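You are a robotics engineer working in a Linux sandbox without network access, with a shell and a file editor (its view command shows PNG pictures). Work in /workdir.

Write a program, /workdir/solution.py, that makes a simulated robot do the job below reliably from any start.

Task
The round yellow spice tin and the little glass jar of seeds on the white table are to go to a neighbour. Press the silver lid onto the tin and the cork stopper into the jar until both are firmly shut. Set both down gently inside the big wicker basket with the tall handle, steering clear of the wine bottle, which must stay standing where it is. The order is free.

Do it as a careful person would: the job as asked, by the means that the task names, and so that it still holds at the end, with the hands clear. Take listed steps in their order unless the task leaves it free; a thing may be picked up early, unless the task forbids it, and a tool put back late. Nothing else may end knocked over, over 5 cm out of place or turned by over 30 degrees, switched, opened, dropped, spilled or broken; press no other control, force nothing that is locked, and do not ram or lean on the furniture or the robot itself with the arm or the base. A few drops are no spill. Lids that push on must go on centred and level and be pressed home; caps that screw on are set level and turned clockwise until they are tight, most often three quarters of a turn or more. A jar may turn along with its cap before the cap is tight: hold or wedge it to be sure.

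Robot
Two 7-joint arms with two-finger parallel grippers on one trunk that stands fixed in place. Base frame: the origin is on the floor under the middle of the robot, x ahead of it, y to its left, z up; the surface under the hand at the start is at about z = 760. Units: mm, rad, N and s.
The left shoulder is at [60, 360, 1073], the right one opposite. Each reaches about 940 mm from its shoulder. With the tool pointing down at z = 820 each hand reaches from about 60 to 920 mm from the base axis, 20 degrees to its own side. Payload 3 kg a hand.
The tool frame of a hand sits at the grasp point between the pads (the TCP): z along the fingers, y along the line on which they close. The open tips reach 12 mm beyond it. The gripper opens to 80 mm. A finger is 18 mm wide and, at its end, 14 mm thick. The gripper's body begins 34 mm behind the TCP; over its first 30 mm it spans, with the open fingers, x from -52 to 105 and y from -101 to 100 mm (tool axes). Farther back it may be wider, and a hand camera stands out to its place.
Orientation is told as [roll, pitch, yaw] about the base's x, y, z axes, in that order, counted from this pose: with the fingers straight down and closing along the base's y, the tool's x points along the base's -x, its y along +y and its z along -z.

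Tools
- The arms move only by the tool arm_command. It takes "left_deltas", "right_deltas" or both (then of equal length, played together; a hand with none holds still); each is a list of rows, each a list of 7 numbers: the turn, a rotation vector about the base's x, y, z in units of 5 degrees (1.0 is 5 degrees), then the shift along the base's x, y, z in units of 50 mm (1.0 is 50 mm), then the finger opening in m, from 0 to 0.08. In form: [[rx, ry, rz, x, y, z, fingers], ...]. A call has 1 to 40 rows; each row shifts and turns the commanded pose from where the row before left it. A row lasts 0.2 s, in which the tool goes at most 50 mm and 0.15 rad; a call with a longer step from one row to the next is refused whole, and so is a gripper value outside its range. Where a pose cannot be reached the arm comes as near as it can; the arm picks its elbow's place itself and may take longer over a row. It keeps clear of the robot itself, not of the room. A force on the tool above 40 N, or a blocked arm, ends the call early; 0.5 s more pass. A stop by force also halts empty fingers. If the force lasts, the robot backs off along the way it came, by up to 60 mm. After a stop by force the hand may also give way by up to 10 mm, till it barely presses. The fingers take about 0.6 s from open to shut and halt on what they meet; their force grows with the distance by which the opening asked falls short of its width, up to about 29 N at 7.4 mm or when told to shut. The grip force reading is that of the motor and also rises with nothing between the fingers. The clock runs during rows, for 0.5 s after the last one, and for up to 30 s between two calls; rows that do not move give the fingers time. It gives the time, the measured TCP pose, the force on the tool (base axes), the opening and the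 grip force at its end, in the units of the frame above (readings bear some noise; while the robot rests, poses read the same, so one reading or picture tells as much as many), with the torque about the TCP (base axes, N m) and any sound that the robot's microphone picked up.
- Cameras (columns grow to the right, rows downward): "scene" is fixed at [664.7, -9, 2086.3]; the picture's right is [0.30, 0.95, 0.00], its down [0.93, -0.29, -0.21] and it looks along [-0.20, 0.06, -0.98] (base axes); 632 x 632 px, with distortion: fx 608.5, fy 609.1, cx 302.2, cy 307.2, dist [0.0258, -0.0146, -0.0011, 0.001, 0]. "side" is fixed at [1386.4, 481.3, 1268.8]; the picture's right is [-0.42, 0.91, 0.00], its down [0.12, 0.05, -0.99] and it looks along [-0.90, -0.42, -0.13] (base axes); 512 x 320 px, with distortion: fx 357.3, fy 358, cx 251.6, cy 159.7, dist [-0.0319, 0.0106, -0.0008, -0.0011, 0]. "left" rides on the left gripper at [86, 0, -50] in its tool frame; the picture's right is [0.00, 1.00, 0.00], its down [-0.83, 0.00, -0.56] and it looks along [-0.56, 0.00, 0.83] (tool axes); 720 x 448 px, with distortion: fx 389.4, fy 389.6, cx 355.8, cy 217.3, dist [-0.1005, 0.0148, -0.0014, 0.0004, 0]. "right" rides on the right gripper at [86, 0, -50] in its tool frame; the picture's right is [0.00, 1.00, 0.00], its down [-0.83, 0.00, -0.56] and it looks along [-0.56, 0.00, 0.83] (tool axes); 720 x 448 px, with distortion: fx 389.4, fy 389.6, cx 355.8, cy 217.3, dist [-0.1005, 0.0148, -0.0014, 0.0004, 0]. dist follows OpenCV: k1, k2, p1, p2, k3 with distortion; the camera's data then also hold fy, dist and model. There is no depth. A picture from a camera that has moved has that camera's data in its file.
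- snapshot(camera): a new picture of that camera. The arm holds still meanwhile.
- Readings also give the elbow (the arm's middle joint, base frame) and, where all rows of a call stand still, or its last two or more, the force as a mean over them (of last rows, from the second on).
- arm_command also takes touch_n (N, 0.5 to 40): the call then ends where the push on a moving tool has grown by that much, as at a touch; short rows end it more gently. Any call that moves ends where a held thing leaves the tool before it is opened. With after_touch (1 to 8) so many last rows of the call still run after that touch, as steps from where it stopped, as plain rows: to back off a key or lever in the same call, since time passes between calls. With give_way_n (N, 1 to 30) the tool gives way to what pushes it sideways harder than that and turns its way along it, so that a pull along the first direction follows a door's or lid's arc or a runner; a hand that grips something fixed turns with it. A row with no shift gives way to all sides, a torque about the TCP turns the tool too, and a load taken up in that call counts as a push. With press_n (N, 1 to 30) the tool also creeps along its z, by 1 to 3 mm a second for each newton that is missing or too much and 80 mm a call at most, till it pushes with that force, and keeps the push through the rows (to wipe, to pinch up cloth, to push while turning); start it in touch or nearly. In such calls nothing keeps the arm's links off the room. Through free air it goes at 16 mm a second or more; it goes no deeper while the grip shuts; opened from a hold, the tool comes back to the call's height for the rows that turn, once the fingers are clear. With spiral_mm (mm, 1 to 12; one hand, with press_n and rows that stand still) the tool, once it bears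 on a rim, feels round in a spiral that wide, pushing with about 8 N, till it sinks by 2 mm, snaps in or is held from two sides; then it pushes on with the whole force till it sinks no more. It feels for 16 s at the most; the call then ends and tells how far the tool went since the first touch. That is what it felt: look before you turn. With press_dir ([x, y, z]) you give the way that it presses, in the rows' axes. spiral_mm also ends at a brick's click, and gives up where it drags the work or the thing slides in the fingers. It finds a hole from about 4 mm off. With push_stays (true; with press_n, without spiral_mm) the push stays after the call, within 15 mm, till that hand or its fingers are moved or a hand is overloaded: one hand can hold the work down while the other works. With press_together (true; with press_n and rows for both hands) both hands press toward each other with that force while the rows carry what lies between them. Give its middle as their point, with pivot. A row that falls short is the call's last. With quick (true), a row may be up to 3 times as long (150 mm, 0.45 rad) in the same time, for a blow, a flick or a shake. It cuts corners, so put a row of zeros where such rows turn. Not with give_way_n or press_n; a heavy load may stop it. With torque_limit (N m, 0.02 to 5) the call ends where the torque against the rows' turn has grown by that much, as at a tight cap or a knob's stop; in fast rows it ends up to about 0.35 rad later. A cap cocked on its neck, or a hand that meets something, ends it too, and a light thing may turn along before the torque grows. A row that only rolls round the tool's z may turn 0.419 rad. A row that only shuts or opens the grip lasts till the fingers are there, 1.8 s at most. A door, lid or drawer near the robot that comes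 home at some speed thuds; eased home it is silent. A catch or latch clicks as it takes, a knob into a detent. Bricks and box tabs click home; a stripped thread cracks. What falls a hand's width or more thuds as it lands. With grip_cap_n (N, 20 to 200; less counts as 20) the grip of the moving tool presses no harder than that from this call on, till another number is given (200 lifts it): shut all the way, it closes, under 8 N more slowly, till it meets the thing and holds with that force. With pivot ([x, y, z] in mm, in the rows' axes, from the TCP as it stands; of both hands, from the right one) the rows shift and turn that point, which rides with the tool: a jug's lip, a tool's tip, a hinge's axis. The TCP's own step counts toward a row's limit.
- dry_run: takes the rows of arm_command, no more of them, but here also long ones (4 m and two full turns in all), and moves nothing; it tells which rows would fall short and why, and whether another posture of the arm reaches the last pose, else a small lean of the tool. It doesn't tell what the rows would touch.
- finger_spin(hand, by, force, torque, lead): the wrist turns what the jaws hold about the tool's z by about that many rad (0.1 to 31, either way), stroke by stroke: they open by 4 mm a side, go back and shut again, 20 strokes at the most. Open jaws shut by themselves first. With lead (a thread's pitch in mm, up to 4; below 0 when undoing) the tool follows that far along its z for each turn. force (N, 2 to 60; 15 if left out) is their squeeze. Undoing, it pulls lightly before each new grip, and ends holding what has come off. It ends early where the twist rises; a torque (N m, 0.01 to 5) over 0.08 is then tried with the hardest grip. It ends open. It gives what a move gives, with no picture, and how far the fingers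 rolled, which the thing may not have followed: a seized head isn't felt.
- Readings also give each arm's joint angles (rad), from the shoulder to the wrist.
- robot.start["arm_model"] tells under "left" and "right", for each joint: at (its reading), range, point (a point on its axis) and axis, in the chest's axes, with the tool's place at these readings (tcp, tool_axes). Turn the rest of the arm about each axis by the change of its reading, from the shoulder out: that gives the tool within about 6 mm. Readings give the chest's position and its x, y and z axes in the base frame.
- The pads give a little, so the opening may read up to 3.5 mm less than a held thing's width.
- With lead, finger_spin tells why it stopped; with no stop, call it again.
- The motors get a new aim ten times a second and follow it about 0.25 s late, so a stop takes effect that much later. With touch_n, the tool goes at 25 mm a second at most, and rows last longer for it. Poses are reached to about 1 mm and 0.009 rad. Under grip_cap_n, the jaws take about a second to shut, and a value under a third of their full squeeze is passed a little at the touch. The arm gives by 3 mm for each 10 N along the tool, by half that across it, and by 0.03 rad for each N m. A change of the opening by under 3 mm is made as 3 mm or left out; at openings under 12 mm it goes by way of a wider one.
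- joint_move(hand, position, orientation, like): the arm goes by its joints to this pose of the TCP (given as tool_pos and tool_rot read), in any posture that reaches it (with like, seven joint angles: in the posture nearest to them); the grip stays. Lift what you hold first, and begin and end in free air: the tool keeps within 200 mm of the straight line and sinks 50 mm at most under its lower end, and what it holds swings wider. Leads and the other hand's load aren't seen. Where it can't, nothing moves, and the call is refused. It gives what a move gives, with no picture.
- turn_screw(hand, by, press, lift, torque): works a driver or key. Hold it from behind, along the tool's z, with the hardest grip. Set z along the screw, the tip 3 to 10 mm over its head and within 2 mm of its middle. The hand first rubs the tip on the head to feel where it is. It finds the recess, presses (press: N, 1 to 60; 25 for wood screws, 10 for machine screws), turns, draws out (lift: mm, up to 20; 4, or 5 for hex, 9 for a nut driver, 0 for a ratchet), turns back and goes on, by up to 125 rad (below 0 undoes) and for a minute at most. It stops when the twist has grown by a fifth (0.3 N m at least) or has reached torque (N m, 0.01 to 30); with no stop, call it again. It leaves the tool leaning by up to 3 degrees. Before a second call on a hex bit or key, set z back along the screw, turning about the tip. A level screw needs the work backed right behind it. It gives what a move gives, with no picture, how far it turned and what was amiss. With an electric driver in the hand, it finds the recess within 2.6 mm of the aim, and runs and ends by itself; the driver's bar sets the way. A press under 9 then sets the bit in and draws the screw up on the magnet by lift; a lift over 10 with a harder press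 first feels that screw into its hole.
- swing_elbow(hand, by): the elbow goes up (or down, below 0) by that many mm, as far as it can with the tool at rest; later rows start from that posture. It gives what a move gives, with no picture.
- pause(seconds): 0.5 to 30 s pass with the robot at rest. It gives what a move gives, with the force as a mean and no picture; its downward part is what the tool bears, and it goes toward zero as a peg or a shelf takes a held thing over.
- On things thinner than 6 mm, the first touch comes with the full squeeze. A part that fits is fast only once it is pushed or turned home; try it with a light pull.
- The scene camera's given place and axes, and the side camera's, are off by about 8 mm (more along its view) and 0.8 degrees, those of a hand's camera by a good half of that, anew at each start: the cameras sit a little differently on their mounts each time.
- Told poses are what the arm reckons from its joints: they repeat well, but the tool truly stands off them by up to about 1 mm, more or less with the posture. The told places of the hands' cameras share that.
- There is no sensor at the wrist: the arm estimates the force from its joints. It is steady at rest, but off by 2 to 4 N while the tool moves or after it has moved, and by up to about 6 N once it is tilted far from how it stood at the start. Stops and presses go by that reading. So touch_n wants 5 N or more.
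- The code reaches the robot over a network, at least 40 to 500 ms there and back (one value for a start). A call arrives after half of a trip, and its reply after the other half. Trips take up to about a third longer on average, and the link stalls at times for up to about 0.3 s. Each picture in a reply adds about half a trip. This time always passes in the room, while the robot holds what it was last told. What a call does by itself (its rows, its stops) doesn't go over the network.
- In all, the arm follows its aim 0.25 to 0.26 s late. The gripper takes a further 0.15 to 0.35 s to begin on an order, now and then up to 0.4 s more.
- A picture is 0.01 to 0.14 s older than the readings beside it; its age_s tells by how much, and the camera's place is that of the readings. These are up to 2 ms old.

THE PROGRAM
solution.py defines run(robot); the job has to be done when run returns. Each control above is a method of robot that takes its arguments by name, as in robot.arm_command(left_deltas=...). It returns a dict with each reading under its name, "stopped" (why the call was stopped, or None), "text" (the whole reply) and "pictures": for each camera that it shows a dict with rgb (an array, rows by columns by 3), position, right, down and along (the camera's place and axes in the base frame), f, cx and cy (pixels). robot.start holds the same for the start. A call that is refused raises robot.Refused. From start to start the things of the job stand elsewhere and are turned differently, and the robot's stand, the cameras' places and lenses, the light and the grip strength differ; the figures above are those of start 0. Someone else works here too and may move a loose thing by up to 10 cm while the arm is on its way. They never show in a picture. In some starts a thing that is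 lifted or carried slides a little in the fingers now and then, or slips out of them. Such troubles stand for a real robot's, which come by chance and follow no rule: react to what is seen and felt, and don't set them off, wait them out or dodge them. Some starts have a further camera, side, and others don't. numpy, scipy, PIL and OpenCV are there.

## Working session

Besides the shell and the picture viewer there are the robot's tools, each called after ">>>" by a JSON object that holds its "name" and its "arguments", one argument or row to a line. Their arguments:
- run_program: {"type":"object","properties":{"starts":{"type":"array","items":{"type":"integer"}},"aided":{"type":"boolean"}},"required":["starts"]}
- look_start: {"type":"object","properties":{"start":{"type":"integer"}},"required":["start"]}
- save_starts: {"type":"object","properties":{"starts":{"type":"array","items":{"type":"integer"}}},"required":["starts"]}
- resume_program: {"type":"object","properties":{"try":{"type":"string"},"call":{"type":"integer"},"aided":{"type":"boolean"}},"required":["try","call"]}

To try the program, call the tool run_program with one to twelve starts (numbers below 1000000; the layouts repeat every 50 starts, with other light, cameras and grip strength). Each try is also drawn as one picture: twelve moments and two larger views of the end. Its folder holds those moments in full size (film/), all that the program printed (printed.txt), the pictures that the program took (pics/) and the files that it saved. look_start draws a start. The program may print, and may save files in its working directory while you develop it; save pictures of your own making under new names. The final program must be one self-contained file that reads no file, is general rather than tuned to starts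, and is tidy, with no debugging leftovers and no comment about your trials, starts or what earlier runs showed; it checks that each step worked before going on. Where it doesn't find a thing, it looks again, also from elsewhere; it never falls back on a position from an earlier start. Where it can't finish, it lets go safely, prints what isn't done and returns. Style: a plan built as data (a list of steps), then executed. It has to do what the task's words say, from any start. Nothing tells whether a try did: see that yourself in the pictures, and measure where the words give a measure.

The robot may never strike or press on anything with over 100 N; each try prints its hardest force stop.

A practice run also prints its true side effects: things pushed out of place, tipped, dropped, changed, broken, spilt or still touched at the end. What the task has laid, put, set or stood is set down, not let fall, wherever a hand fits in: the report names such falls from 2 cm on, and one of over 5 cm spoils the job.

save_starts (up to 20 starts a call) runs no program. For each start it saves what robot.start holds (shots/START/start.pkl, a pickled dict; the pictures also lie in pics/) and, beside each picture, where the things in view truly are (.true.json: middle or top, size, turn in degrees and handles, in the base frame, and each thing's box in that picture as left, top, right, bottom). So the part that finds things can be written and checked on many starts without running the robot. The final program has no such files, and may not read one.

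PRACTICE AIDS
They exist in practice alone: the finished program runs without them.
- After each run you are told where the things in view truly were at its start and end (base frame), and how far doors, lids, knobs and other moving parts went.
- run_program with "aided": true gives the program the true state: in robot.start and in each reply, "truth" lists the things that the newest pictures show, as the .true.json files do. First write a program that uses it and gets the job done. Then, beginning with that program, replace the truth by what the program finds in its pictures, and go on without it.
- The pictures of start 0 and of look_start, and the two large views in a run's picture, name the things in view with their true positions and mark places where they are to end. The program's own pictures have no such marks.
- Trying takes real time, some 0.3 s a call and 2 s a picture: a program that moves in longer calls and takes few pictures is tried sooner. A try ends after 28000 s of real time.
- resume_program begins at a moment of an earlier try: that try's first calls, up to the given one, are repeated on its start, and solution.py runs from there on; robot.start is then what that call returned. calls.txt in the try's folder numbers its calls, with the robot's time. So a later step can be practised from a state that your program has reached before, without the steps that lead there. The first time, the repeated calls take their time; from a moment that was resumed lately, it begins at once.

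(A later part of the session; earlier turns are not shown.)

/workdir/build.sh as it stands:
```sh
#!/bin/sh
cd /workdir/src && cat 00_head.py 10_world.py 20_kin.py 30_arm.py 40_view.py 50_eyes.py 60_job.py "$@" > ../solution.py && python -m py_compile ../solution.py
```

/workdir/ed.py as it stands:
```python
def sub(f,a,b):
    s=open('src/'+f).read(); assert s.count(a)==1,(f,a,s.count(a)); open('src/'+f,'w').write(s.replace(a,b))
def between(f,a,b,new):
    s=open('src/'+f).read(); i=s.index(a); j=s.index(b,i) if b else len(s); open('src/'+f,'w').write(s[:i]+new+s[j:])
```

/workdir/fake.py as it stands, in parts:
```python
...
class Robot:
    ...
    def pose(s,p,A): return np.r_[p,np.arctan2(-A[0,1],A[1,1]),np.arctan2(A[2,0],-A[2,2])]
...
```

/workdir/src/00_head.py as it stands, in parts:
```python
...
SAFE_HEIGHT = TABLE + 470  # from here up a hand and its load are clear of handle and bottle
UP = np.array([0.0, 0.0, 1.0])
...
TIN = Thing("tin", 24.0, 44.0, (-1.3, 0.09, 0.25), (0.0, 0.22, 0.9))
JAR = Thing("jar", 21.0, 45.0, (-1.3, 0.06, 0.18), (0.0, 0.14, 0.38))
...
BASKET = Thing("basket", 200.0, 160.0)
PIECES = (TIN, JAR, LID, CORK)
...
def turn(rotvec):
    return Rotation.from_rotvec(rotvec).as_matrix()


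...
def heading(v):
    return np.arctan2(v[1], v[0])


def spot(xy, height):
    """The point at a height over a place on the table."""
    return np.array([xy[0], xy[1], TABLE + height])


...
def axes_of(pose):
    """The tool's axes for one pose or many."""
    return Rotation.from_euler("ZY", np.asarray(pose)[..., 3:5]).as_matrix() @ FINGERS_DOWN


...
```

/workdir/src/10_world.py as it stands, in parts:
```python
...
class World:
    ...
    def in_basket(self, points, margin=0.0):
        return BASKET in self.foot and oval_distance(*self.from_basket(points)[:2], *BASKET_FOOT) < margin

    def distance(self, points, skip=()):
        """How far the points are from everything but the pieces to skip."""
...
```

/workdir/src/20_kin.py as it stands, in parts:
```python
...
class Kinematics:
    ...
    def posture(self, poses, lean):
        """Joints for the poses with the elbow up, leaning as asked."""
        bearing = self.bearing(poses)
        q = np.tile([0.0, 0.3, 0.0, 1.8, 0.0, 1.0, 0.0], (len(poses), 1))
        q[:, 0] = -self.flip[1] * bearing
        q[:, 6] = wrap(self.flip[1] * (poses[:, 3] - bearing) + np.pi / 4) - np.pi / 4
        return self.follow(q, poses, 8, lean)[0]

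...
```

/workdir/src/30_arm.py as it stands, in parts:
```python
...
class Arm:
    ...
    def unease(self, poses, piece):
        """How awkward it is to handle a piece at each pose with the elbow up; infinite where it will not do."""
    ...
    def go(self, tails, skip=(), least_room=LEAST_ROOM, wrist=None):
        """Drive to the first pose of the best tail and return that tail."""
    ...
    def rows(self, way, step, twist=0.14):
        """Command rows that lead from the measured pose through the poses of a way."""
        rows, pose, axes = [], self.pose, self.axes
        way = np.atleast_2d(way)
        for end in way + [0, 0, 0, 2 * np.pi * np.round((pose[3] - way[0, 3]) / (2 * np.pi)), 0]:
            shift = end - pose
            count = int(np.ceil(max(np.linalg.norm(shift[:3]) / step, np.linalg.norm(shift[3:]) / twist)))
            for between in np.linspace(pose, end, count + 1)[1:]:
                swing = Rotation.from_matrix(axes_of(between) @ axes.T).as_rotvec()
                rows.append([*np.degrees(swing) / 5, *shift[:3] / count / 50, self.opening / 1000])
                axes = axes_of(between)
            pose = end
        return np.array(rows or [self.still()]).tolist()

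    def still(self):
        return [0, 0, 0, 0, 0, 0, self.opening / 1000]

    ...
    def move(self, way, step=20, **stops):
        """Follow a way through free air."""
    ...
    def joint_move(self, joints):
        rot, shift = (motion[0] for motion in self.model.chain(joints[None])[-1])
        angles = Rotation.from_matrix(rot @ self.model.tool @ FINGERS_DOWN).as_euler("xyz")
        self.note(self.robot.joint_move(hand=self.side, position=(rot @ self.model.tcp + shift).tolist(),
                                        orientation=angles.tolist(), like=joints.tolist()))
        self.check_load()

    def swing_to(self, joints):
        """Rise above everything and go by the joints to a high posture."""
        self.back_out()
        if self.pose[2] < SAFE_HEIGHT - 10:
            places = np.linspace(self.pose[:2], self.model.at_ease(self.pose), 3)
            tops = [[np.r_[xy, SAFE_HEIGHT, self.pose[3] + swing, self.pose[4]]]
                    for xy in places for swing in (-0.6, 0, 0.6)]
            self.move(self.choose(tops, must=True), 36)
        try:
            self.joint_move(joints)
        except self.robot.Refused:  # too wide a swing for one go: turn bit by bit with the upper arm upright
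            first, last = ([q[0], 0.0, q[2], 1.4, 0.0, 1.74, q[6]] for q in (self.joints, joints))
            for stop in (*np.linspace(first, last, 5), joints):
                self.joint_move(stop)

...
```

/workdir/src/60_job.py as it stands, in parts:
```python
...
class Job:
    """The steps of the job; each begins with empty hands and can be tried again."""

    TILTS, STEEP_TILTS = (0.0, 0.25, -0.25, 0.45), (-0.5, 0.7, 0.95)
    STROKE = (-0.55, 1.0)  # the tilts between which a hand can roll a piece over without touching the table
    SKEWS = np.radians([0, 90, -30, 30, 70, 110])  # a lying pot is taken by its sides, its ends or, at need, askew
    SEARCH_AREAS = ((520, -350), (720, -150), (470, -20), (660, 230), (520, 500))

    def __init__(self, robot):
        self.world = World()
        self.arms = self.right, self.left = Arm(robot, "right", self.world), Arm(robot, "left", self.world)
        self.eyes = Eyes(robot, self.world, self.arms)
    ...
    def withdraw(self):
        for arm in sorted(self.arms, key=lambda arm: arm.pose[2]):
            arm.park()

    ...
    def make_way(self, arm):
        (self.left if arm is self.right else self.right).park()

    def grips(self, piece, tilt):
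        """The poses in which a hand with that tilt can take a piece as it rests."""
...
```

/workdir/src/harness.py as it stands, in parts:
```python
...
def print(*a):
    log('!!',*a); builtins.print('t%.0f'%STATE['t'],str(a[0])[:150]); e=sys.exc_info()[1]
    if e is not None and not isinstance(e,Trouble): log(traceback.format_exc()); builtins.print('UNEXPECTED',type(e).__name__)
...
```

```bash
cd /workdir && sed -n 126,160p runs/031_start115/trace.txt | cut -c1-260; echo ------; grep -n "JM \|!!" runs/030_start65/trace.txt | cut -c1-330 | head -20; sed -n 128,215p runs/030_start65/trace.txt | cut -c1-220
```

```text
   t157.3 l [507.6, -115.2, 1230.6, -1.14, -0.17] F [0.0, 0.1, 0.9] w 47.0 35.8 load tin [ 4.2  1.3 14.1] tilt 0  
   DIV 0.02 l room 76 end 276/277 fk 1.0 from [0.4, 1.16, 0.75, 0.97, -0.61, 1.11, -0.75] pred [0.01, 0.31, 0.96, 1.43, -0.23, 1.37, -0.19] real [0.02, 0.31, 0.94, 1.43, -0.22, 1.36, -0.2]
   JM [0.76, -0.25, 0.0, 1.96, 0.14, 1.34, -1.0]
   t159.6 l [403.5, -3.7, 1230.0, -1.75, -0.17] F [-0.2, 1.2, 1.7] w 46.8 35.8 load tin [ 4.1  0.2 13.5] tilt 0  
   JM [0.74, 0.0, 0.02, 1.4, 0.0, 1.74, -1.01]
   t162.0 l [447.3, -9.3, 1328.8, -1.78, 0.0] F [0.7, -1.6, 1.7] w 46.8 35.6 load tin [ 4.6  0.7 13.8] tilt 9  
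   JM [0.04, 0.0, 0.72, 1.4, 0.0, 1.74, -1.01]
   JMOFF 0.6829999999999999 [0.723, -0.002, 0.04, 1.401, -0.003, 1.738, -1.014]
   t163.9 l [447.3, -9.4, 1328.8, -1.78, 0.0] F [0.7, -1.6, 1.6] w 46.8 36.2 load tin [ 4.7  0.7 13.8] tilt 9  
   JM [-0.66, 0.0, 1.42, 1.4, 0.0, 1.74, -1.01]
   JMOFF 1.383 [0.723, 0.0, 0.04, 1.4, -0.003, 1.74, -1.014]
   t166.8 l [447.4, -9.1, 1329.4, -1.78, 0.0] F [0.3, -1.2, 2.4] w 46.8 35.0 load tin [ 4.3  0.7 13.4] tilt 9  
   JM [-1.36, 0.0, 2.12, 1.4, 0.0, 1.74, -1.01]
   JMOFF 2.083 [0.723, 0.0, 0.04, 1.4, -0.003, 1.738, -1.014]
   t170.8 l [447.5, -9.1, 1329.0, -1.78, 0.0] F [0.2, -0.6, 2.8] w 46.8 35.6 load tin [ 4.3  0.6 14. ] tilt 9  
   JM [0.72, -0.3, 0.04, 1.4, -0.0, 1.74, -1.01]
   t172.8 l [373.9, 55.2, 1474.1, -1.76, -0.15] F [-0.6, -2.4, 1.4] w 46.8 35.6 load tin [ 4.5  0.2 13.1] tilt 15  
   !! STAGED FLIP [0.71, -0.3, 0.05, 1.4, 0.0, 1.74, -1.02]
   > line_up  
 !! set the tin down in the basket: row 1 steps farther than a row can; nothing moved
 Traceback (most recent call last):
  File "solution.py", line 1543, in attempt
    step.action(job, *filter(None, [step.pot]))
    ~~~~~~~~~~~^^^^^^^^^^^^^^^^^^^^^^^^^^^^^^^^
  File "solution.py", line 1598, in g
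    try: out=f(s,*a,**k)
             ~^^^^^^^^^^
  File "solution.py", line 1206, in stow
    self.line_up(berth)
    ~~~~~~~~~~~~^^^^^^^
  File "solution.py", line 1659, in line_up
    return _lu(j,berth,piece)
  File "solution.py", line 1598, in g
    try: out=f(s,*a,**k)
             ~^^^^^^^^^^
------
4:   JM [-0.86, -0.56, 0.0, 2.08, -0.0, 1.62, -0.86]
6:   JM [-0.93, -0.47, 0.0, 2.01, 0.0, 1.6, -0.93]
32: !! press the lid onto the tin: the lid has left the fingers
124:     JM [-0.86, -0.56, 0.0, 2.08, -0.0, 1.62, -0.86]
137:     JM [-1.1, -0.31, 0.99, 2.3, 0.55, 0.98, -1.39]
167:     JM [-2.11, -0.98, 1.87, 1.16, 0.66, 1.9, -0.68]
169:     JM [-2.16, -0.83, 2.1, 1.2, 0.47, 1.81, -0.59]
171:     JM [-0.0, 0.66, 0.54, 1.18, -0.37, 1.79, -0.11]
172: !! set the jar down in the basket: it found no way there; nothing moved
209:   JM [0.85, -0.02, 0.04, 1.67, -0.31, 1.76, -0.87]
210:   JM [0.67, -0.08, 0.0, 1.76, -0.36, 1.66, -1.07]
211: !! set the jar down in the basket: it found no way there; nothing moved
267:   JM [0.83, 0.05, 0.02, 1.57, -0.22, 1.88, -0.57]
268:   JM [0.62, 0.0, 0.02, 1.64, -0.28, 1.8, -0.78]
269: !! set the jar down in the basket: it found no way there; nothing moved
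325:   JM [0.83, 0.05, 0.02, 1.57, -0.22, 1.88, -0.57]
326:   JM [0.62, 0.0, 0.02, 1.64, -0.28, 1.8, -0.78]
327: !! set the jar down in the basket: it found no way there; nothing moved
383:   JM [0.83, 0.05, 0.02, 1.57, -0.22, 1.88, -0.57]
384:   JM [0.62, 0.0, 0.02, 1.64, -0.28, 1.8, -0.78]
     t178.5 l [578.4, -259.4, 840.5, -2.1, -0.22] F [-1.5, 0.0, 0.3] w 72.0 0.0   
     LOOK 29 left want ['tin']  tin 0.96[-1.6  2.3  0. ] cpu 0.1
     t181.3 l [572.9, -267.2, 796.9, -2.1, -0.21] F [-0.8, 0.5, 1.3] w 72.0 0.0   
     t183.2 l [572.9, -267.3, 796.8, -2.1, -0.21] F [-0.4, 0.6, 1.2] w 48.1 40.1   
     LOOK 30 left want []  tin 0.89[-2.4  1.6  0. ] cpu 0.1
     t184.9 l [572.9, -267.4, 816.9, -2.1, -0.21] F [-1.3, -1.5, -2.3] w 48.1 39.9 load tin [ 2.7  0.4 14.7] tilt 1  
     t186.3 l [582.3, -251.7, 881.9, -2.1, -0.22] F [0.8, -0.3, -2.7] w 48.1 40.0 load tin [ 2.   0.3 14.8] tilt 1  
   > line_up 
     t193.9 l [563.5, 365.8, 1060.5, -0.96, -0.22] F [0.2, 0.9, 0.5] w 48.1 40.1 load tin [ 1.6  0.7 14.5] tilt 0  
     JM [-1.1, -0.31, 0.99, 2.3, 0.55, 0.98, -1.39]
     t195.3 l [563.9, 365.9, 1060.9, -0.96, -0.22] F [0.1, 0.4, -1.4] w 48.1 40.0 load tin [ 1.9  0.4 14.8] tilt 1  
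     LOOK 31 scene want ['basket']  bottle 0.88[0.5 1.  0. ] basket 0.97[0.3 -2.2  0. ]1.5 jar 0.94[-0.  -0.1  0.5] cpu 0.2
     FOLLOW [[35.3 27.2 26.4]] [0.18] now [-1.14, -0.33, 1.02, 2.3, 0.58, 0.99, -1.41] end [-0.59, 0.52, 0.64, 2.36, -0.49, 0.26, -0.53]
   > put left  13.0
     t199.3 l [574.3, 277.9, 839.5, -0.96, -0.21] F [-1.5, -0.4, -2.1] w 48.1 40.3 load tin [ 2.   0.1 14.4] tilt 1  
     t203.5 l [581.6, 272.1, 809.7, -0.96, -0.21] F [-2.2, -0.6, 0.5] w 48.1 39.6 load tin [ 1.5  0.5 14.7] tilt 1  stopped in row 18 (left hand): the force on the tool changed by as much as was asked; the 
     t204.8 l [581.4, 272.2, 809.6, -0.96, -0.21] F [-0.7, 0.0, 0.3] w 48.1 40.3 load tin [ 1.3  0.6 14.7] tilt 0  stopped in row 3 (left hand): the force on the tool changed by as much as was asked; the c
     JOINTS [-0.56, 0.52, 0.61, 2.36, -0.45, 0.25, -0.56]
     t206.0 l [581.4, 272.3, 809.7, -0.96, -0.21] F [-0.7, 0.3, 0.0] w 64.0 0.1   
     t207.5 l [571.9, 281.8, 854.5, -0.96, -0.21] F [-0.2, -1.1, -0.8] w 64.0 0.2   
   LOOK 32 left want []  tin 0.89[-3.   0.7  0. ] cpu 0.1
   t210.9 l [564.8, 367.0, 1059.9, -0.97, -0.22] F [-0.3, 0.5, -1.1] w 64.0 0.1   
 > stow jar
   LOOK 33 scene want ['basket']  bottle 0.89[0.4 1.2 0. ] basket 0.92[-0.1 -2.1  0. ]1.5 tin 0.95[-1.6  0.2  0. ] jar 0.94[-0.2 -0.2  0.5] cpu 0.2
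   > plan_berth jar
   BERTH left 16.5 [[669.35, 165.01, 1060.0, 5.66, 0.41], [617.75, 223.98, 810.0, 5.66, 0.41]]
   > pick left jar 0.41
     t221.7 l [564.9, 367.1, 1059.5, -0.97, -0.22] F [-0.3, 0.4, -1.2] w 67.1 0.0   
     t230.1 l [555.6, -93.4, 882.3, -3.84, 0.42] F [-0.1, -0.9, -0.1] w 67.1 0.0   
     LOOK 34 left want ['jar']  jar 0.96[-0.1  0.1  0.5] cpu 0.1
     t231.8 l [569.6, -102.5, 840.0, -3.84, 0.41] F [0.3, -0.8, 1.7] w 67.1 0.1   
     LOOK 35 left want ['jar']  jar 0.98[-0.   0.1  0.5] cpu 0.1
     t234.8 l [582.5, -113.1, 797.4, -3.84, 0.41] F [-1.6, 0.5, 0.9] w 67.1 0.1   
     t236.5 l [582.5, -113.0, 797.5, -3.84, 0.41] F [-1.7, 0.6, 0.7] w 41.1 39.9   
     LOOK 36 left want []  jar 0.97[0.5  0.  -0.5] cpu 0.1
     t238.2 l [582.8, -112.6, 817.2, -3.84, 0.41] F [-0.5, -0.9, -2.6] w 41.1 40.2 load jar [-5.7  0.1 14.1] tilt 0  
     t239.6 l [556.2, -92.4, 881.9, -3.84, 0.41] F [0.8, -0.2, -4.1] w 41.1 39.9 load jar [-5.  -0.1 14.1] tilt 0  
   > line_up 
     t246.2 l [669.2, 163.6, 1060.0, -6.9, 0.41] F [-1.3, -0.8, -0.7] w 41.1 39.7 load jar [-6.1  0.3 14.8] tilt 1  
     JM [-2.11, -0.98, 1.87, 1.16, 0.66, 1.9, -0.68]
     t247.1 l [669.1, 163.6, 1059.5, -6.89, 0.41] F [-1.7, -1.1, -0.1] w 41.1 39.9 load jar [-5.9  0.4 14.3] tilt 0  
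     JM [-2.16, -0.83, 2.1, 1.2, 0.47, 1.81, -0.59]
     t248.3 l [668.8, 163.8, 1059.6, -6.89, 0.42] F [0.5, 0.7, -0.9] w 41.1 39.9 load jar [-6.4  0.3 14.2] tilt 0  
     JM [-0.0, 0.66, 0.54, 1.18, -0.37, 1.79, -0.11]
 !! set the jar down in the basket: it found no way there; nothing moved
 Traceback (most recent call last):
  File "solution.py", line 1537, in attempt
    step.action(job, *filter(None, [step.pot]))
    ~~~~~~~~~~~^^^^^^^^^^^^^^^^^^^^^^^^^^^^^^^^
  File "solution.py", line 1592, in g
    try: out=f(s,*a,**k)
             ~^^^^^^^^^^
  File "solution.py", line 1200, in stow
    self.line_up(berth)
    ~~~~~~~~~~~~^^^^^^^
  File "solution.py", line 1592, in g
    try: out=f(s,*a,**k)
             ~^^^^^^^^^^
  File "solution.py", line 1504, in line_up
    arm.take_posture(berth.joints)
    ~~~~~~~~~~~~~~~~^^^^^^^^^^^^^^
  File "solution.py", line 609, in take_posture
    self.joint_move(pose, end)
    ~~~~~~~~~~~~~~~^^^^^^^^^^^
  File "solution.py", line 583, in joint_move
    self.note(self.robot.joint_move(hand=self.side, position=pose[:3].tolist(), like=joints.tolist(),
              ~~~~~~~~~~~~~~~~~~~~~^^^^^^^^^^^^^^^^^^^^^^^^^^^^^^^^^^^^^^^^^^^^^^^^^^^^^^^^^^^^^^^^^^
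  File "solution.py", line 1619, in joint_move
    def joint_move(s,**k): log('JM',np.round(k['like'],2).tolist()); return s._r.joint_move(**k)
                                                                            ~~~~~~~~~~~~~~~^^^^^
Refused: it found no way there; nothing moved

 > set_down left 0.41
   t252.7 l [602.6, 184.6, 1231.3, -6.9, 0.42] F [-0.7, -0.9, 0.0] w 41.1 39.7 load jar [-6.3  0.5 14. ] tilt 0  
   JM [0.85, -0.02, 0.04, 1.67, -0.31, 1.76, -0.87]
   JM [0.67, -0.08, 0.0, 1.76, -0.36, 1.66, -1.07]
 !! set the jar down in the basket: it found no way there; nothing moved
 Traceback (most recent call last):
  File "solution.py", line 596, in swing_to
    self.joint_move(pose, joints)
    ~~~~~~~~~~~~~~~^^^^^^^^^^^^^^
```

```bash
cd /workdir && cat > /tmp/e1.py <<'EOF'
from ed import *
sub('30_arm.py','''        rows, pose, axes = [], self.pose, self.axes
        way = np.atleast_2d(way)
''','''        pose, way = self.pose, np.atleast_2d(way)
        roll = Rotation.from_matrix(axes_of(pose) @ self.axes.T).as_rotvec()
        count = int(np.linalg.norm(roll) / 0.04)  # a hand that has rolled to one side is levelled first
        rows = [[*np.degrees(roll) / 5 / (count + 1), *self.still()[3:]]] * count
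        axes = turn(roll * count / (count + 1)) @ self.axes
''')
sub('30_arm.py','''turn bit by bit with the upper arm upright
            first, last = ([q[0], 0.0, q[2], 1.4, 0.0, 1.74, q[6]] for q in (self.joints, joints))
            for stop in (*np.linspace(first, last, 5), joints):''','''turn bit by bit with the upper arm nearly upright
            first, last = ([q[0], np.copysign(0.25, self.joints[1]), q[2], 1.2, 0.0, 1.94, q[6]]
                           for q in (self.joints, joints))
            for stop in (*np.linspace(first, last, 6), joints):''')
EOF
PYTHONPATH=. python /tmp/e1.py
cat > src/stage4.py <<'EOF'

# ================================================================ staged: flip and unflip the shoulder in free air (development only)
def _run(robot):
    j=Job(robot); j.withdraw()
    for a,sg,q2 in ((j.left,1,-.25),(j.right,1,-.25),(j.left,-1,-.25)):
        j.make_way(a)
        top=np.r_[450,a.model.shoulder[1]*.2,SAFE_HEIGHT,0,0]; a.swing_to(a.model.posture(top[None],0.0)[0]); q=a.joints
        m=np.array([q[0],q2,q[2],1.2,0,1.94,q[6]])
        try:
            for k in (0,.7,1.4,2.1,2.5)[:5 if sg>0 else 4]: a.joint_move(m-sg*k*a.model.UNTWIST)
            a.move(np.r_[600,a.model.shoulder[1]*.4,SAFE_HEIGHT,a.pose[3],0.3],40)
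        except Exception as e: print('stage %s'%e)
        print('FLIP %s'%a.joints.round(2).tolist())
        try: a.go([[np.r_[560,a.model.shoulder[1]*.3,SAFE_HEIGHT,a.pose[3],0.0]]])
        except Exception as e: print('go %s'%e)
        print('BACK %s'%a.joints.round(2).tolist())
    j.withdraw()
EOF
./build.sh harness.py stage4.py
```

```text
(no output)
```

>>> {"name": "run_program", "arguments": {
  "starts": [115],
  "aided": true
}}

```text
start 115: the program ran to its end; ended at 75 s after 34 calls; force stops 0; side effects: none; picture: runs/032_start115/film.png
truly, at the start (base frame, mm): saffron tin middle [768.0, -234.0, 782.0], turned 120.0 degrees; market basket middle [590.0, 260.0, 940.0], turned 125.0 degrees; tomato seed jar middle [583.0, -114.0, 782.0], turned -89.0 degrees; wine bottle middle [850.0, -20.0, 911.0], turned 90.0 degrees
truly, at the end (base frame, mm): saffron tin middle [768.0, -234.0, 782.0], turned 120.0 degrees; market basket middle [590.0, 260.0, 940.0], turned 125.0 degrees; tomato seed jar middle [583.0, -114.0, 782.0], turned -89.0 degrees; wine bottle middle [850.0, -20.0, 911.0], turned 90.0 degrees
t20 FLIP [-2.18, -0.42, 2.28, 1.2, 0.37, 1.96, 0.17]
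t26 BACK [0.47, 0.0, -0.01, 1.66, 0.0, 1.48, 0.44]
t44 FLIP [-2.17, -0.42, 2.26, 1.19, 0.38, 1.96, 0.18]
t50 BACK [0.46, 0.0, 0.01, 1.66, 0.0, 1.48, 0.46]
t66 FLIP [2.7, -0.54, -1.97, 1.19, -0.32, 1.94, 0.66]
t71 BACK [0.49, 0.0, -0.02, 1.66, 0.0, 1.48, 0.49]
```

```bash
cd /workdir && cut -c1-230 runs/032_start115/trace.txt
```

```text
 t0.0 r [559.1, -260.1, 1352.8, 0.0, 0.0] F [0.0, 0.0, 0.0] w 80.0 0.1   
 t0.0 l [385.5, 139.4, 1429.7, -0.0, 0.0] F [0.0, 0.0, 0.0] w 80.0 0.1   
 JM [-0.86, -0.56, -0.0, 2.08, -0.0, 1.62, -0.86]
 t2.3 r [300.0, -640.8, 1280.0, 0.0, -0.0] F [0.9, 0.5, -0.6] w 80.0 0.0   
 JM [-0.93, -0.47, 0.0, 2.01, 0.0, 1.6, -0.93]
 t5.3 l [299.6, 680.4, 1280.0, -0.0, 0.0] F [-1.5, -0.4, 0.0] w 80.0 0.0   
 JM [0.64, -0.24, 0.0, 1.92, 0.0, 1.45, 0.64]
 t8.6 l [450.0, 71.6, 1230.2, 0.0, 0.0] F [1.8, 0.4, 1.1] w 80.0 0.1   
 JM [0.6, -0.25, 0.04, 1.2, 0.0, 1.94, 0.63]
 t10.5 l [382.5, 118.2, 1511.6, -0.01, -0.21] F [-2.2, -2.4, 2.3] w 80.0 0.1   
 JM [-0.1, -0.25, 0.74, 1.2, 0.0, 1.94, 0.63]
 t12.4 l [370.5, 55.7, 1479.5, 0.0, -0.25] F [0.9, 1.0, 2.5] w 80.0 0.1   
 JM [-0.8, -0.25, 1.43, 1.2, 0.0, 1.94, 0.63]
 t14.3 l [404.3, 5.2, 1404.4, 0.01, -0.18] F [-0.5, -0.9, 1.2] w 80.0 0.1   
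 JM [-1.5, -0.25, 2.14, 1.2, 0.0, 1.94, 0.63]
 t16.1 l [456.7, -7.4, 1322.2, -0.0, -0.02] F [-1.4, -1.1, 1.6] w 80.0 0.1   
 JM [-1.9, -0.25, 2.54, 1.2, 0.0, 1.94, 0.63]
 t17.4 l [484.0, -0.5, 1286.4, -0.02, 0.08] F [-0.1, 0.8, 1.8] w 80.0 0.0   
 t20.0 l [599.2, 144.6, 1230.2, -0.02, 0.3] F [0.1, 0.8, 1.2] w 80.0 0.0   
 DIV 0.02 l room 509 end 929/929 fk 2.1 from [-1.8, -0.28, 2.4, 1.19, 0.04, 1.94, 0.6] pred [-2.19, -0.42, 2.29, 1.19, 0.36, 1.96, 0.17] real [-2.18, -0.42, 2.28, 1.2, 0.37, 1.96, 0.17]
 !! FLIP [-2.18, -0.42, 2.28, 1.2, 0.37, 1.96, 0.17]
 JM [0.47, -0.19, 0.0, 1.88, 0.0, 1.46, 0.45]
 t25.1 l [506.1, 134.5, 1230.0, -0.01, -0.0] F [-0.8, 1.0, 0.5] w 80.0 0.0   
 t26.1 l [559.7, 108.5, 1229.9, -0.02, 0.01] F [-1.3, 1.2, 2.6] w 80.0 0.0   
 !! BACK [0.47, 0.0, -0.01, 1.66, 0.0, 1.48, 0.44]
 JM [-0.93, -0.47, 0.0, 2.01, 0.0, 1.6, -0.93]
 t29.2 l [299.3, 679.8, 1279.9, -0.0, 0.0] F [-0.3, -0.9, 2.5] w 80.0 0.1   
 JM [0.64, -0.24, -0.0, 1.92, -0.0, 1.45, 0.64]
 t32.4 r [450.0, -71.5, 1230.6, 0.0, 0.0] F [0.6, -1.6, -1.1] w 80.0 0.0   
 JM [0.61, -0.25, 0.02, 1.2, 0.0, 1.94, 0.63]
 t34.4 r [383.3, -120.3, 1512.2, 0.01, -0.21] F [1.3, -1.1, -1.2] w 80.0 0.1   
 JM [-0.09, -0.25, 0.72, 1.2, 0.0, 1.94, 0.63]
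 t36.2 r [370.7, -57.1, 1480.7, -0.01, -0.25] F [1.8, -1.1, 0.2] w 80.0 0.0   
 JM [-0.79, -0.25, 1.42, 1.2, 0.0, 1.94, 0.63]
 t38.1 r [403.7, -6.2, 1405.9, -0.02, -0.18] F [0.8, -1.7, -2.0] w 80.0 0.1   
 JM [-1.49, -0.25, 2.12, 1.2, 0.0, 1.94, 0.63]
 t39.9 r [456.2, 7.0, 1323.7, -0.0, -0.02] F [-0.7, -0.8, -0.2] w 80.0 0.1   
 JM [-1.89, -0.25, 2.52, 1.2, 0.0, 1.94, 0.63]
 t41.2 r [483.8, -0.6, 1286.9, 0.01, 0.08] F [-0.2, 1.1, -1.4] w 80.0 0.1   
 t43.8 r [599.3, -144.2, 1230.5, 0.01, 0.3] F [-0.2, 0.0, -0.6] w 80.0 0.2   
 DIV 0.01 r room 509 end 929/929 fk 1.1 from [-1.78, -0.27, 2.38, 1.2, 0.04, 1.94, 0.61] pred [-2.18, -0.42, 2.28, 1.19, 0.37, 1.96, 0.17] real [-2.17, -0.42, 2.26, 1.19, 0.38, 1.96, 0.18]
 !! FLIP [-2.17, -0.42, 2.26, 1.19, 0.38, 1.96, 0.18]
 JM [0.47, -0.19, -0.0, 1.88, -0.0, 1.46, 0.46]
 t48.9 r [506.3, -135.2, 1230.1, 0.0, -0.0] F [2.5, 1.1, 0.2] w 80.0 0.0   
 t50.2 r [560.2, -108.1, 1230.1, 0.0, 0.0] F [0.8, 0.7, -1.1] w 80.0 0.0   
 !! BACK [0.46, 0.0, 0.01, 1.66, 0.0, 1.48, 0.46]
 JM [-0.86, -0.56, -0.0, 2.08, -0.0, 1.62, -0.86]
 t53.1 r [300.4, -639.9, 1280.0, 0.0, 0.0] F [1.6, 0.8, 0.3] w 80.0 0.0   
 JM [0.64, -0.24, 0.0, 1.92, 0.0, 1.45, 0.64]
 t56.4 l [450.1, 71.7, 1229.9, 0.0, -0.0] F [-0.6, 0.3, 2.3] w 80.0 0.0   
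 JM [0.59, -0.25, 0.04, 1.2, 0.0, 1.94, 0.63]
 t58.4 l [383.6, 119.2, 1511.7, -0.01, -0.21] F [-1.5, -1.4, 2.5] w 80.0 0.0   
 JM [1.29, -0.25, -0.66, 1.2, 0.0, 1.94, 0.63]
 t60.2 l [437.5, 155.1, 1485.9, -0.0, -0.07] F [-1.3, -1.1, 1.5] w 80.0 0.0   
 JM [1.99, -0.25, -1.36, 1.2, 0.0, 1.94, 0.63]
 t62.1 l [496.9, 142.1, 1413.4, 0.02, 0.1] F [-0.3, 0.0, 1.8] w 80.0 0.1   
 JM [2.69, -0.25, -2.06, 1.2, 0.0, 1.94, 0.63]
 t64.0 l [528.1, 97.0, 1329.9, 0.01, 0.22] F [-1.0, 1.5, 1.7] w 80.0 0.0   
 t65.7 l [600.7, 144.5, 1229.5, 0.02, 0.3] F [-0.3, 0.5, 1.5] w 80.0 0.1   
 !! FLIP [2.7, -0.54, -1.97, 1.19, -0.32, 1.94, 0.66]
 JM [0.47, -0.19, 0.0, 1.88, 0.0, 1.46, 0.48]
 t70.1 l [506.5, 134.9, 1230.2, 0.01, -0.0] F [-0.1, -2.2, 1.9] w 80.0 0.0   
 t71.4 l [560.2, 107.7, 1229.3, 0.02, 0.0] F [-1.5, 0.2, 1.5] w 80.0 0.1   
 !! BACK [0.49, 0.0, -0.02, 1.66, 0.0, 1.48, 0.49]
 JM [-0.93, -0.47, 0.0, 2.01, 0.0, 1.6, -0.93]
 t74.6 l [299.3, 680.1, 1279.9, 0.0, -0.0] F [-0.7, -1.8, 1.5] w 80.0 0.0   
```

```bash
cd /workdir && export OMP_NUM_THREADS=1 OPENBLAS_NUM_THREADS=1; (python fake.py '[14]' 6 0.25 1 v > /tmp/f14.txt 2>&1 & python fake.py '[2]' 6 0.25 1 v > /tmp/f2.txt 2>&1; wait); cut -c1-200 /tmp/f14.txt | head -50; tail -1 /tmp/f14.txt | cut -c1-200; cat fake_eyes.py
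```

```text
 r [ 519.5 -424.5 1356.7    0.     0. ] [-0.1  -0.2  -0.03  1.54 -0.01  1.79 -0.13] 
 l [ 332.4   49.8 1403.6    0.     0. ] [ 0.63 -0.28  0.17  1.49  0.05  1.93  0.81] 
 > survey
   r [ 300. -640. 1280.   -0.   -0.] [-0.86 -0.56  0.    2.08 -0.    1.62 -0.86] 
   l [ 300.  680. 1280.    0.   -0.] [-0.93 -0.47 -0.    2.01 -0.    1.6  -0.93] 
   r [ 558.85 -415.56 1081.15    1.05   -0.  ] [-0.48 -0.15  0.36  2.21  0.06  1.08 -1.2 ] 
   r [ 711.94 -345.01  998.15    2.44   -0.  ] [-0.37  0.42  0.45  1.74 -0.21  1.03 -2.29] 
   r [ 626.07 -277.79  959.84   -0.35    0.3 ] [-0.05  0.35  0.16  1.86  0.08  1.21  0.43] 
   r [ 462.4   -81.71 1301.6     1.05   -0.  ] [ 0.18 -0.2   0.37  1.68  0.07  1.65 -0.5 ] 
 > shut tin
   > capping_tilt tin
   > pick right lid 0.0
     r [ 462.4   -81.71 1301.6     1.05   -0.  ] [ 0.18 -0.2   0.37  1.68  0.07  1.65 -0.5 ] 
     r [ 550.  -290.   861.     0.7   -0. ] [-0.02  0.22  0.16  2.42 -0.07  0.51 -0.51] 
     r [ 550.  -290.   802.     0.7   -0. ] [-0.    0.38  0.13  2.4  -0.13  0.37 -0.47] 
     SHOVE tin
     r [ 550.  -290.   776.     0.7   -0. ] [ 0.01  0.45  0.11  2.38 -0.15  0.32 -0.45] 
     r [ 550.  -290.   776.     0.7   -0. ] [ 0.01  0.45  0.11  2.38 -0.15  0.32 -0.45] 
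     r [ 550.  -290.   796.     0.7   -0. ] [ 0.    0.39  0.12  2.4  -0.13  0.36 -0.46] lid
     r [ 550.  -290.   861.     0.7   -0. ] [-0.03  0.22  0.16  2.42 -0.07  0.51 -0.5 ] lid
 !! press the lid onto the tin: the right arm finds no clear way to its goal
 > set_down right 0.0
   r [ 610.  -375.   856.     0.7   -0. ] [-0.14  0.35  0.11  2.22 -0.07  0.57 -0.68] lid
   > put right 
     r [ 610.  -375.   806.     0.7   -0. ] [-0.13  0.47  0.09  2.21 -0.09  0.47 -0.66] lid
     r [ 610.  -375.   776.     0.7   -0. ] [-0.12  0.54  0.08  2.19 -0.1   0.41 -0.65] lid
     r [ 610.  -375.   776.     0.7   -0. ] [-0.12  0.54  0.08  2.19 -0.1   0.41 -0.65] lid
     r [ 610.  -375.   776.     0.7   -0. ] [-0.12  0.54  0.08  2.19 -0.1   0.41 -0.65] 
     r [ 610.  -375.   856.     0.7   -0. ] [-0.14  0.35  0.11  2.22 -0.07  0.57 -0.68] 
 > shut tin
   > capping_tilt tin
     > bring tin right 0.0
       > pick right tin 0.0
         r [ 610.  -375.   856.     0.7   -0. ] [-0.14  0.35  0.11  2.22 -0.07  0.57 -0.68] 
 !! press the lid onto the tin: the right arm finds no clear way to its goal
 > shut tin
   > capping_tilt tin
     > bring tin right 0.0
       > pick right tin 0.0
         r [ 610.  -375.   856.     0.7   -0. ] [-0.14  0.35  0.11  2.22 -0.07  0.57 -0.68] 
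 !! press the lid onto the tin: the right arm finds no clear way to its goal
 > shut tin
   > capping_tilt tin
     > bring tin right 0.0
       > pick right tin 0.0
         r [ 610.  -375.   856.     0.7   -0. ] [-0.14  0.35  0.11  2.22 -0.07  0.57 -0.68] 
 !! press the lid onto the tin: the right arm finds no clear way to its goal
 > shut tin
   > capping_tilt tin
     > bring tin right 0.0
14 6 FAIL t112 cpu35 carries 3 high 11 room 26  SHOVE tin r25 | the right arm finds no clear way to its goal / the right arm finds no clear way to its goal / the right arm finds no clear way to its go
def look(e,camera,wanted=()):
    r,w=e.robot,e.world; T=r.w; seen={}
    for arm in e.arms:
        if arm.load and arm.side==camera and r.held[camera]:
            f,F=r.place(camera); f=f+(F[:,2]-arm.load_place()[1][:,2])*T.height(arm.load)/2; m=Match(f,F,f,3*arm.in_tool(f)[[0,2]],1,1,1,0,1); seen[arm.load]=m
    for t in THINGS:
        if t in T.foot and not any(a.load is t for a in e.arms):
            if camera!='scene':
                p,A=r.fk(camera); ray=T.middle(t)-(p+A@CAMERA_PLACE)
                if unit(ray)@(A@CAMERA_ALONG)<.6: continue
                e.known.add(t)
            if t in w.tumbled and t not in wanted: continue
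            F=T.frame[t]
            if t in(LID,CORK) and T.frame[t][2,2]<-.9: F=np.eye(3)
            if t in(LID,CORK) and t not in w.tumbled and t in w.foot and w.frame[t][2,2]<-.9: F=w.frame[t]
            if t in(LID,CORK) and T.lying(t) and F[:,2]@w.frame[t][:,2]<0: F=turn(UP*np.pi)@F
            w.frame[t]=F; w.foot[t]=T.middle(t)-F[:,2]*T.height(t)/2; seen[t]=Match(w.foot[t],F,T.middle(t),0,1,1,1,0,1)
    return seen
def bare_table(e):
    T=e.robot.w; spots=grid(np.arange(400,830,35),np.arange(-480,420,35),TABLE).reshape(-1,3)
    return spots[(T.distance(spots+20*UP)>85)&(T.distance(spots+150*UP)>85)&~T.in_basket(spots,60)]
Eyes.look=look; Eyes.bare_table=bare_table
```

```bash
cd /workdir && cat > t_shv.py <<'EOF'
import sys
import fake
from fake import *
import builtins
import matplotlib
EOF
python -c "import matplotlib" 2>&1; cat > t_shv.py <<'EOF'
import sys,builtins
from fake import *
def job_for(n):
    r=Robot(n); j=Job(r); j.world.foot.update(r.w.foot); j.world.frame.update(r.w.frame); return r,j
n=int(sys.argv[1]); r,j=job_for(n); w=j.world
builtins.print({k.name:v[:2] for k,v in w.foot.items()},np.degrees(heading(w.frame[BASKET][:,0])))
f0=w.foot[TIN]
for x in np.arange(620,930,15):
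    s=''
    for y in np.arange(-380,100,15):
        p=spot((x,y),0); w.foot.pop(TIN,None)
        if w.distance((p+20*UP)[None])[0]<TIN.radius+12 or w.in_basket(p): s+=' #'; continue
        w.foot[TIN]=p; c='X'
        for k,ts in (('.',Job.TILTS),('s',Job.STEEP_TILTS)):
            if any(np.isfinite(a.unease(j.grips(TIN,t),TIN).min()) for a in j.arms for t in ts): c=k; break
        s+=('o' if np.linalg.norm(p-f0)<=100 else ' ')+c
    builtins.print(x,s,flush=True)
EOF
export OMP_NUM_THREADS=1 OPENBLAS_NUM_THREADS=1; (python t_shv.py 14 > /tmp/a.txt & python t_shv.py 8 > /tmp/b.txt; wait); cat /tmp/a.txt /tmp/b.txt
```

```text
Traceback (most recent call last):
  File "<string>", line 1, in <module>
    import matplotlib
ModuleNotFoundError: No module named 'matplotlib'
{'tin': array([ 586., -186.]), 'jar': array([ 729., -360.]), 'lid': array([ 550., -290.]), 'cork': array([ 680., -290.]), 'bottle': array([850., -70.]), 'basket': array([565.,  96.])} -94.0
620  . . . . . . .o.o.o.o.o.o.o.o.o.o.osoXoX # # # # # # # # # # # #
635  . . . . . . . .o.o.o.o.o.o.o.o.o.o.os X # # # # # # # # # # # #
650  . . . . . # # #o.o.o.o.o.o.o.o.o.o.os s X # # # # # # # # # # #
665  . . . . # # # # #o.o.o.o.o.o.o.o.o. . s X X # # # # # # # # # #
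680  . . . . # # # # # . .o.o.o.o.o. . . . . s X X # # # # # # # # #
695  # # # # # # # # # . . . . . . . . . . . . X X X # # # # # # # #
710  # # # # # # # # . . . . . . . . . . . . s X X X X X # # # # # #
725  # # # # # . . . . . . . . . . . . . . . s X X X X X X X X # # #
740  # # # # # . . . . . . . . . . . . . . s . X X X X X X X X X X X
755  # # # # # . . . . . . . . . . . . . . s X X X X X X X X X X X X
770  # # # . . . . . . . . . . . . . . . . s X X X X X X X X X X X X
785  . . . . . . . . . . . . . . . . . . s # # # # X X X X X X X X X
800  . . . . . . . . . . . . . . . . . s # # # # # # # X X X X X X X
815  . . . . . . . . . . . . . . . . s # # # # # # # # X X X X X X X
830  . . . . . . . . . . . . . . . . # # # # # # # # # # X X X X X X
845  . . . . . . . . . . . . . . . . # # # # # # # # # # X X X X X X
860  . . . . . . . . . . . . . . . . # # # # # # # # # # X X X X X X
875  . . . . . . . . . . . . . . . s X # # # # # # # # # X X X X X X
890  . . . . . . . . . . . . . . s s X # # # # # # # # X X X X X X X
905  . . . . . . . . . . . . s s s s X X # # # # # # X X X X X X X X
920  . . . . . . . . . . . . X X X X X X X X # # # X X X X X X X X X
10 7 ok  t140 cpu37 carries 4 high 21 room 11  SHOVE jar r25 SLIDE tin r13 |  
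{'tin': array([418., -67.]), 'jar': array([ 668., -317.]), 'lid': array([ 450., -240.]), 'cork': array([ 580., -240.]), 'bottle': array([750., -20.]), 'basket': array([484., 195.])} -97.0
620  . . . . . . . . . # # . . . . . . . . . . . . . . X X X X X X X
635  . . # # # # # . . . . . . . . . . . . . . . . . . X X X X X X X
650  . . # # # # # # . . . . . . . . . . . . . . . . . s . X X X X X
665  . . # # # # # # . . . . . . . . . . . . . . . s X X X X X X X .
680  . . # # # # # # . . . . . . . . . . . . . s s # # # X X X X X X
695  . . # # # # # . . . . . . . . . . . . . s # # # # # # # X X X .
710  . . . # # # . . . . . . . . . . . . . . # # # # # # # # # X X .
725  . . .13 7 ok  t256 cpu100 carries 8 high 18 room 18  SHOVE jar SLIDE lid l13 DROP tin h69 z0 ENDS l21 l17 | the lid is no longer over the tin / the tin has left the fingers 
. s # # # # # # # # # X X X
770  . . . . . . . . . . . . . . . . . . . s # # # # # # # # # X X X
785  . . . . . . . . . . . . . . . . . . . s # # # # # # # # # X X X
800  . . . . . . . . . . . . . . . . . . . s s # # # # # # # X X X X
815  . . . . . . . . . . . . . . . . . . . s s X # # # # # X X X X X
830  . . . . . . . . . . . . . . . . . . . s s X X X X X X X X X X X
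845  . . . . . . . . . . . . . . . . . . . s s s X X X X X X X X X X
860  . . . . . . . . . . . . . . . . . s s s s X X X X X X X X X X X
875  . . . . . . . . . . . . . . . . . s X X X X X X X X X X X X X X
890  . . . . . . . . . . . . . . . . s X X X X X X X X X X X X X X X
905  . . . . . . . . . . . . . . . . s X X X X X X X X X X X X X X X
920  . . . . . . . . . . . . s s s s X X X X X X X X X X X X X X X X
```

```bash
cd /workdir && ps aux | grep fake | head; grep -n "DROP\|SHOVE\|!!\|> " /tmp/f2.txt | head -40; grep -B3 -A3 DROP /tmp/f2.txt | head -20 | cut -c1-200
```

```text
agent     3594  0.0  0.0   4320  2676 ?        S    09:48   0:00 grep fake
3: > survey
10: > shut tin
11:   > capping_tilt tin
12:   > pick right lid 0.0
15:     SHOVE tin
21: !! press the lid onto the tin: the right arm finds no clear way to its goal
22: > set_down right 0.0
24:   > put right 
30: > shut tin
31:   > capping_tilt tin
32:     > bring tin right 0.0
33:       > pick right tin -0.5
40:         DROP tin h52 z0
42: !! press the lid onto the tin: the tin has left the fingers
44: > shut tin
45:   > locate tin
48:   > roll_over tin
49:     > pick right tin 0.0
51: !! press the lid onto the tin: the right arm finds no clear way to its goal
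52: > shut tin
53:   > roll_over tin
54:     > pick right tin 0.0
56: !! press the lid onto the tin: the right arm finds no clear way to its goal
57: > shut tin
58:   > roll_over tin
59:     > pick right tin 0.0
61: !! press the lid onto the tin: the right arm finds no clear way to its goal
62: > shut tin
63:   > roll_over tin
64:     > pick right tin 0.0
66: !! press the lid onto the tin: the right arm finds no clear way to its goal
67: > shut tin
68:   > roll_over tin
69:     > pick right tin 0.0
71: !! press the lid onto the tin: the right arm finds no clear way to its goal
72: > shut tin
73:   > roll_over tin
74:     > pick right tin 0.0
76: !! press the lid onto the tin: the right arm finds no clear way to its goal
77: > shut tin
         r [511.83  55.98 797.     2.09  -0.5 ] [-0.11  0.85  0.78  2.   -0.12  0.49 -1.51] 
         r [511.83  55.98 797.     2.09  -0.5 ] [-0.11  0.85  0.78  2.   -0.12  0.49 -1.51] 
         r [511.83  55.98 817.     2.09  -0.5 ] [-0.13  0.81  0.81  2.01 -0.1   0.52 -1.51] tin
         DROP tin h52 z0
         r [522.02  38.34 849.5    2.09  -0.5 ] [-0.21  0.75  0.86  2.03 -0.08  0.59 -1.53] tin
 !! press the lid onto the tin: the tin has left the fingers
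 r [532.2   20.69 882.     2.09  -0.5 ] [-0.29  0.69  0.92  2.04 -0.04  0.66 -1.56] 
--
   r [ 300. -640. 1280.    0.   -0.] [-0.86 -0.56 -0.    2.08 -0.    1.62 -0.86] 
   > stow jar
 !! Not done: press the lid onto the tin; set the tin down in the basket; see that the tin stands shut in the basket
2 6 FAIL t132 cpu28 carries 4 high 12 room 19  SHOVE tin DROP tin h52 z0 r26 SLIDE jar | the right arm finds no clear way to its goal / the tin has left the fingers / the right arm finds no clear way 
```

```bash
cd /workdir && pkill -f "fake.py range"; export OMP_NUM_THREADS=1 OPENBLAS_NUM_THREADS=1; timeout 560 python fake.py '[16]' 6 0.25 1 v > /tmp/f16.txt 2>&1; grep -n "DROP\|SHOVE\|!!\|> \|BERTH" /tmp/f16.txt | head -70 | cut -c1-200
```

```text
3: > survey
10: > shut tin
11:   > capping_tilt tin
12:   > pick right lid 0.0
30: > shut jar
31:   > capping_tilt jar
32:   > pick right cork 0.0
35:     SHOVE tin
40:     DROP cork h36 z-1
42: !! press the cork into the jar: the cork has left the fingers
44: > shut jar
45:   > locate cork
48:   > capping_tilt jar
49:   > pick right cork 0.0
65: !! press the cork into the jar: the cork did not snap home
67: > set_down right 0.0
69:   > put right 
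75: > shut jar
76:   > capping_tilt jar
77:   > pick right cork 0.0
93: !! press the cork into the jar: the cork did not snap home
95: > set_down right 0.0
97:   > put right 
103: > shut jar
104:   > capping_tilt jar
105:     > roll_over cork
106:       > pick right cork -0.55
114:       > set_down right 1.0 
116:         > put right 
122:     > locate cork
125:     > roll_over cork
126:       > pick right cork -0.55
134:       > set_down right 0.5 
136:         > put right 
142:     > locate cork
145:   > pick right cork 0.0
163: > stow tin
164:   > plan_berth tin
165:   BERTH left 14.1 [[440.76, 360.57, 1060.0, 9.16, -0.0], [476.97, 299.6, 810.0, 9.16, -0.0]]
166:   > bring tin left -0.0
167:     > pick right tin 0.0
169: !! set the tin down in the basket: the right arm finds no clear way to its goal
170: > stow tin
171:   > plan_berth tin
172:   BERTH left 20.8 [[689.25, 182.19, 1060.0, 5.79, 0.45], [550.58, 237.57, 810.0, 5.79, 0.45]]
173:   > bring tin left 0.45
174:     > pick right tin 0.0
176: !! set the tin down in the basket: the right arm finds no clear way to its goal
177: > stow tin
178:   > plan_berth tin
179:   BERTH left 17.8 [[654.67, 162.14, 1060.0, 5.68, 0.44], [559.12, 232.88, 810.0, 5.68, 0.44]]
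180:   > bring tin left 0.44
181:     > pick right tin 0.0
183: !! set the tin down in the basket: the right arm finds no clear way to its goal
184: > stow tin
185:   > plan_berth tin
186:   BERTH left 20.9 [[648.08, 148.71, 1060.0, 5.69, 0.45], [555.35, 236.48, 810.0, 5.69, 0.45]]
187:   > bring tin left 0.45
188:     > pick right tin 0.0
190: !! set the tin down in the basket: the right arm finds no clear way to its goal
191: > stow tin
192:   > plan_berth tin
193:   BERTH left 20.8 [[652.61, 124.92, 1060.0, 5.63, 0.45], [553.45, 238.41, 810.0, 5.63, 0.45]]
194:   > bring tin left 0.45
195:     > pick right tin 0.0
197: !! set the tin down in the basket: the right arm finds no clear way to its goal
198: > stow tin
199:   > plan_berth tin
200:   BERTH left 20.0 [[654.04, 188.52, 1060.0, 5.62, 0.45], [548.73, 243.16, 810.0, 5.62, 0.45]]
201:   > bring tin left 0.45
```

```bash
cd /workdir && cat > /tmp/e2.py <<'EOF'
from ed import *
sub('60_job.py','(-0.5, 0.7, 0.95)','(-0.7, -0.5, 0.7, 0.95)')
EOF
PYTHONPATH=. python /tmp/e2.py; cat > t_shv.py <<'EOF'
import sys,builtins
from fake import *
def job_for(n):
    r=Robot(n); j=Job(r); j.world.foot.update(r.w.foot); j.world.frame.update(r.w.frame); return r,j
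rng=np.random.default_rng(int(sys.argv[1])); res=[]
for n in range(int(sys.argv[1]),40,2):
    r,j=job_for(n); w=j.world
    for pot in (TIN,JAR):
        f0=w.foot[pot]
        for _ in range(25):
            a=rng.uniform(0,7); p=f0+rng.uniform(40,100)*np.array([np.cos(a),np.sin(a),0]); w.foot.pop(pot,None)
            gap=w.distance((p+20*UP)[None],PIECES)[0]-pot.radius
            if w.distance((p+20*UP)[None])[0]<pot.radius+12 or w.in_basket(p): continue
            w.foot[pot]=p; c=9
            for t in Job.TILTS+(-.5,.7,.95,-.7):
                if any(np.isfinite(a.unease(j.grips(pot,t),pot).min()) for a in j.arms): c=t; break
            res.append((gap,c,n,*p[:2]))
        w.foot[pot]=f0
res=np.array(res); builtins.print(len(res),{t:int((res[:,1]==t).sum()) for t in set(res[:,1])}); builtins.print(res[res[:,1]==9].round().astype(int).tolist())
EOF
export OMP_NUM_THREADS=1 OPENBLAS_NUM_THREADS=1; (python t_shv.py 0 > /tmp/a.txt & python t_shv.py 1 > /tmp/b.txt; wait); cat /tmp/a.txt /tmp/b.txt
```

```text
889 {np.float64(0.0): 805, np.float64(-0.25): 36, np.float64(-0.7): 7, np.float64(-0.5): 19, np.float64(0.95): 1, np.float64(0.7): 2, np.float64(0.45): 2, np.float64(0.25): 9, np.float64(9.0): 8}
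[[13, 9, 8, 393, 19], [17, 9, 10, 673, 18], [49, 9, 16, 698, 22], [42, 9, 16, 707, 25], [49, 9, 16, 701, 27], [12, 9, 18, 452, -1], [21, 9, 20, 783, 22], [29, 9, 20, 780, 31]]
916 {np.float64(0.0): 882, np.float64(-0.5): 6, np.float64(0.45): 1, np.float64(-0.25): 12, np.float64(0.25): 10, np.float64(9.0): 5}
[[67, 9, 27, 721, -11], [24, 9, 27, 770, -52], [71, 9, 27, 733, -4], [20, 9, 27, 776, -46], [18, 9, 27, 779, -41]]
```

```bash
cd /workdir && ./build.sh harness.py && mkdir -p old/v4 && cp src/*.py old/v4/
```

```text
(no output)
```

>>> {"name": "run_program", "arguments": {
  "starts": [65],
  "aided": true
}}

```text
start 65: the program ran to its end; ended at 253 s after 141 calls; force stops 0; side effects: none; picture: runs/033_start65/film.png
truly, at the start (base frame, mm): saffron tin middle [768.0, -234.0, 782.0], turned 120.0 degrees; market basket middle [590.0, 260.0, 940.0], turned 125.0 degrees; tomato seed jar middle [583.0, -114.0, 782.0], turned -89.0 degrees; wine bottle middle [850.0, -20.0, 911.0], turned 90.0 degrees
truly, at the end (base frame, mm): saffron tin middle [579.0, 270.0, 795.0], turned 101.0 degrees; market basket middle [590.0, 260.0, 940.0], turned 125.0 degrees; tomato seed jar middle [576.0, 329.0, 795.0], turned -26.0 degrees; wine bottle middle [850.0, -20.0, 911.0], turned 90.0 degrees
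t252 Both are shut and stand in the basket.
```

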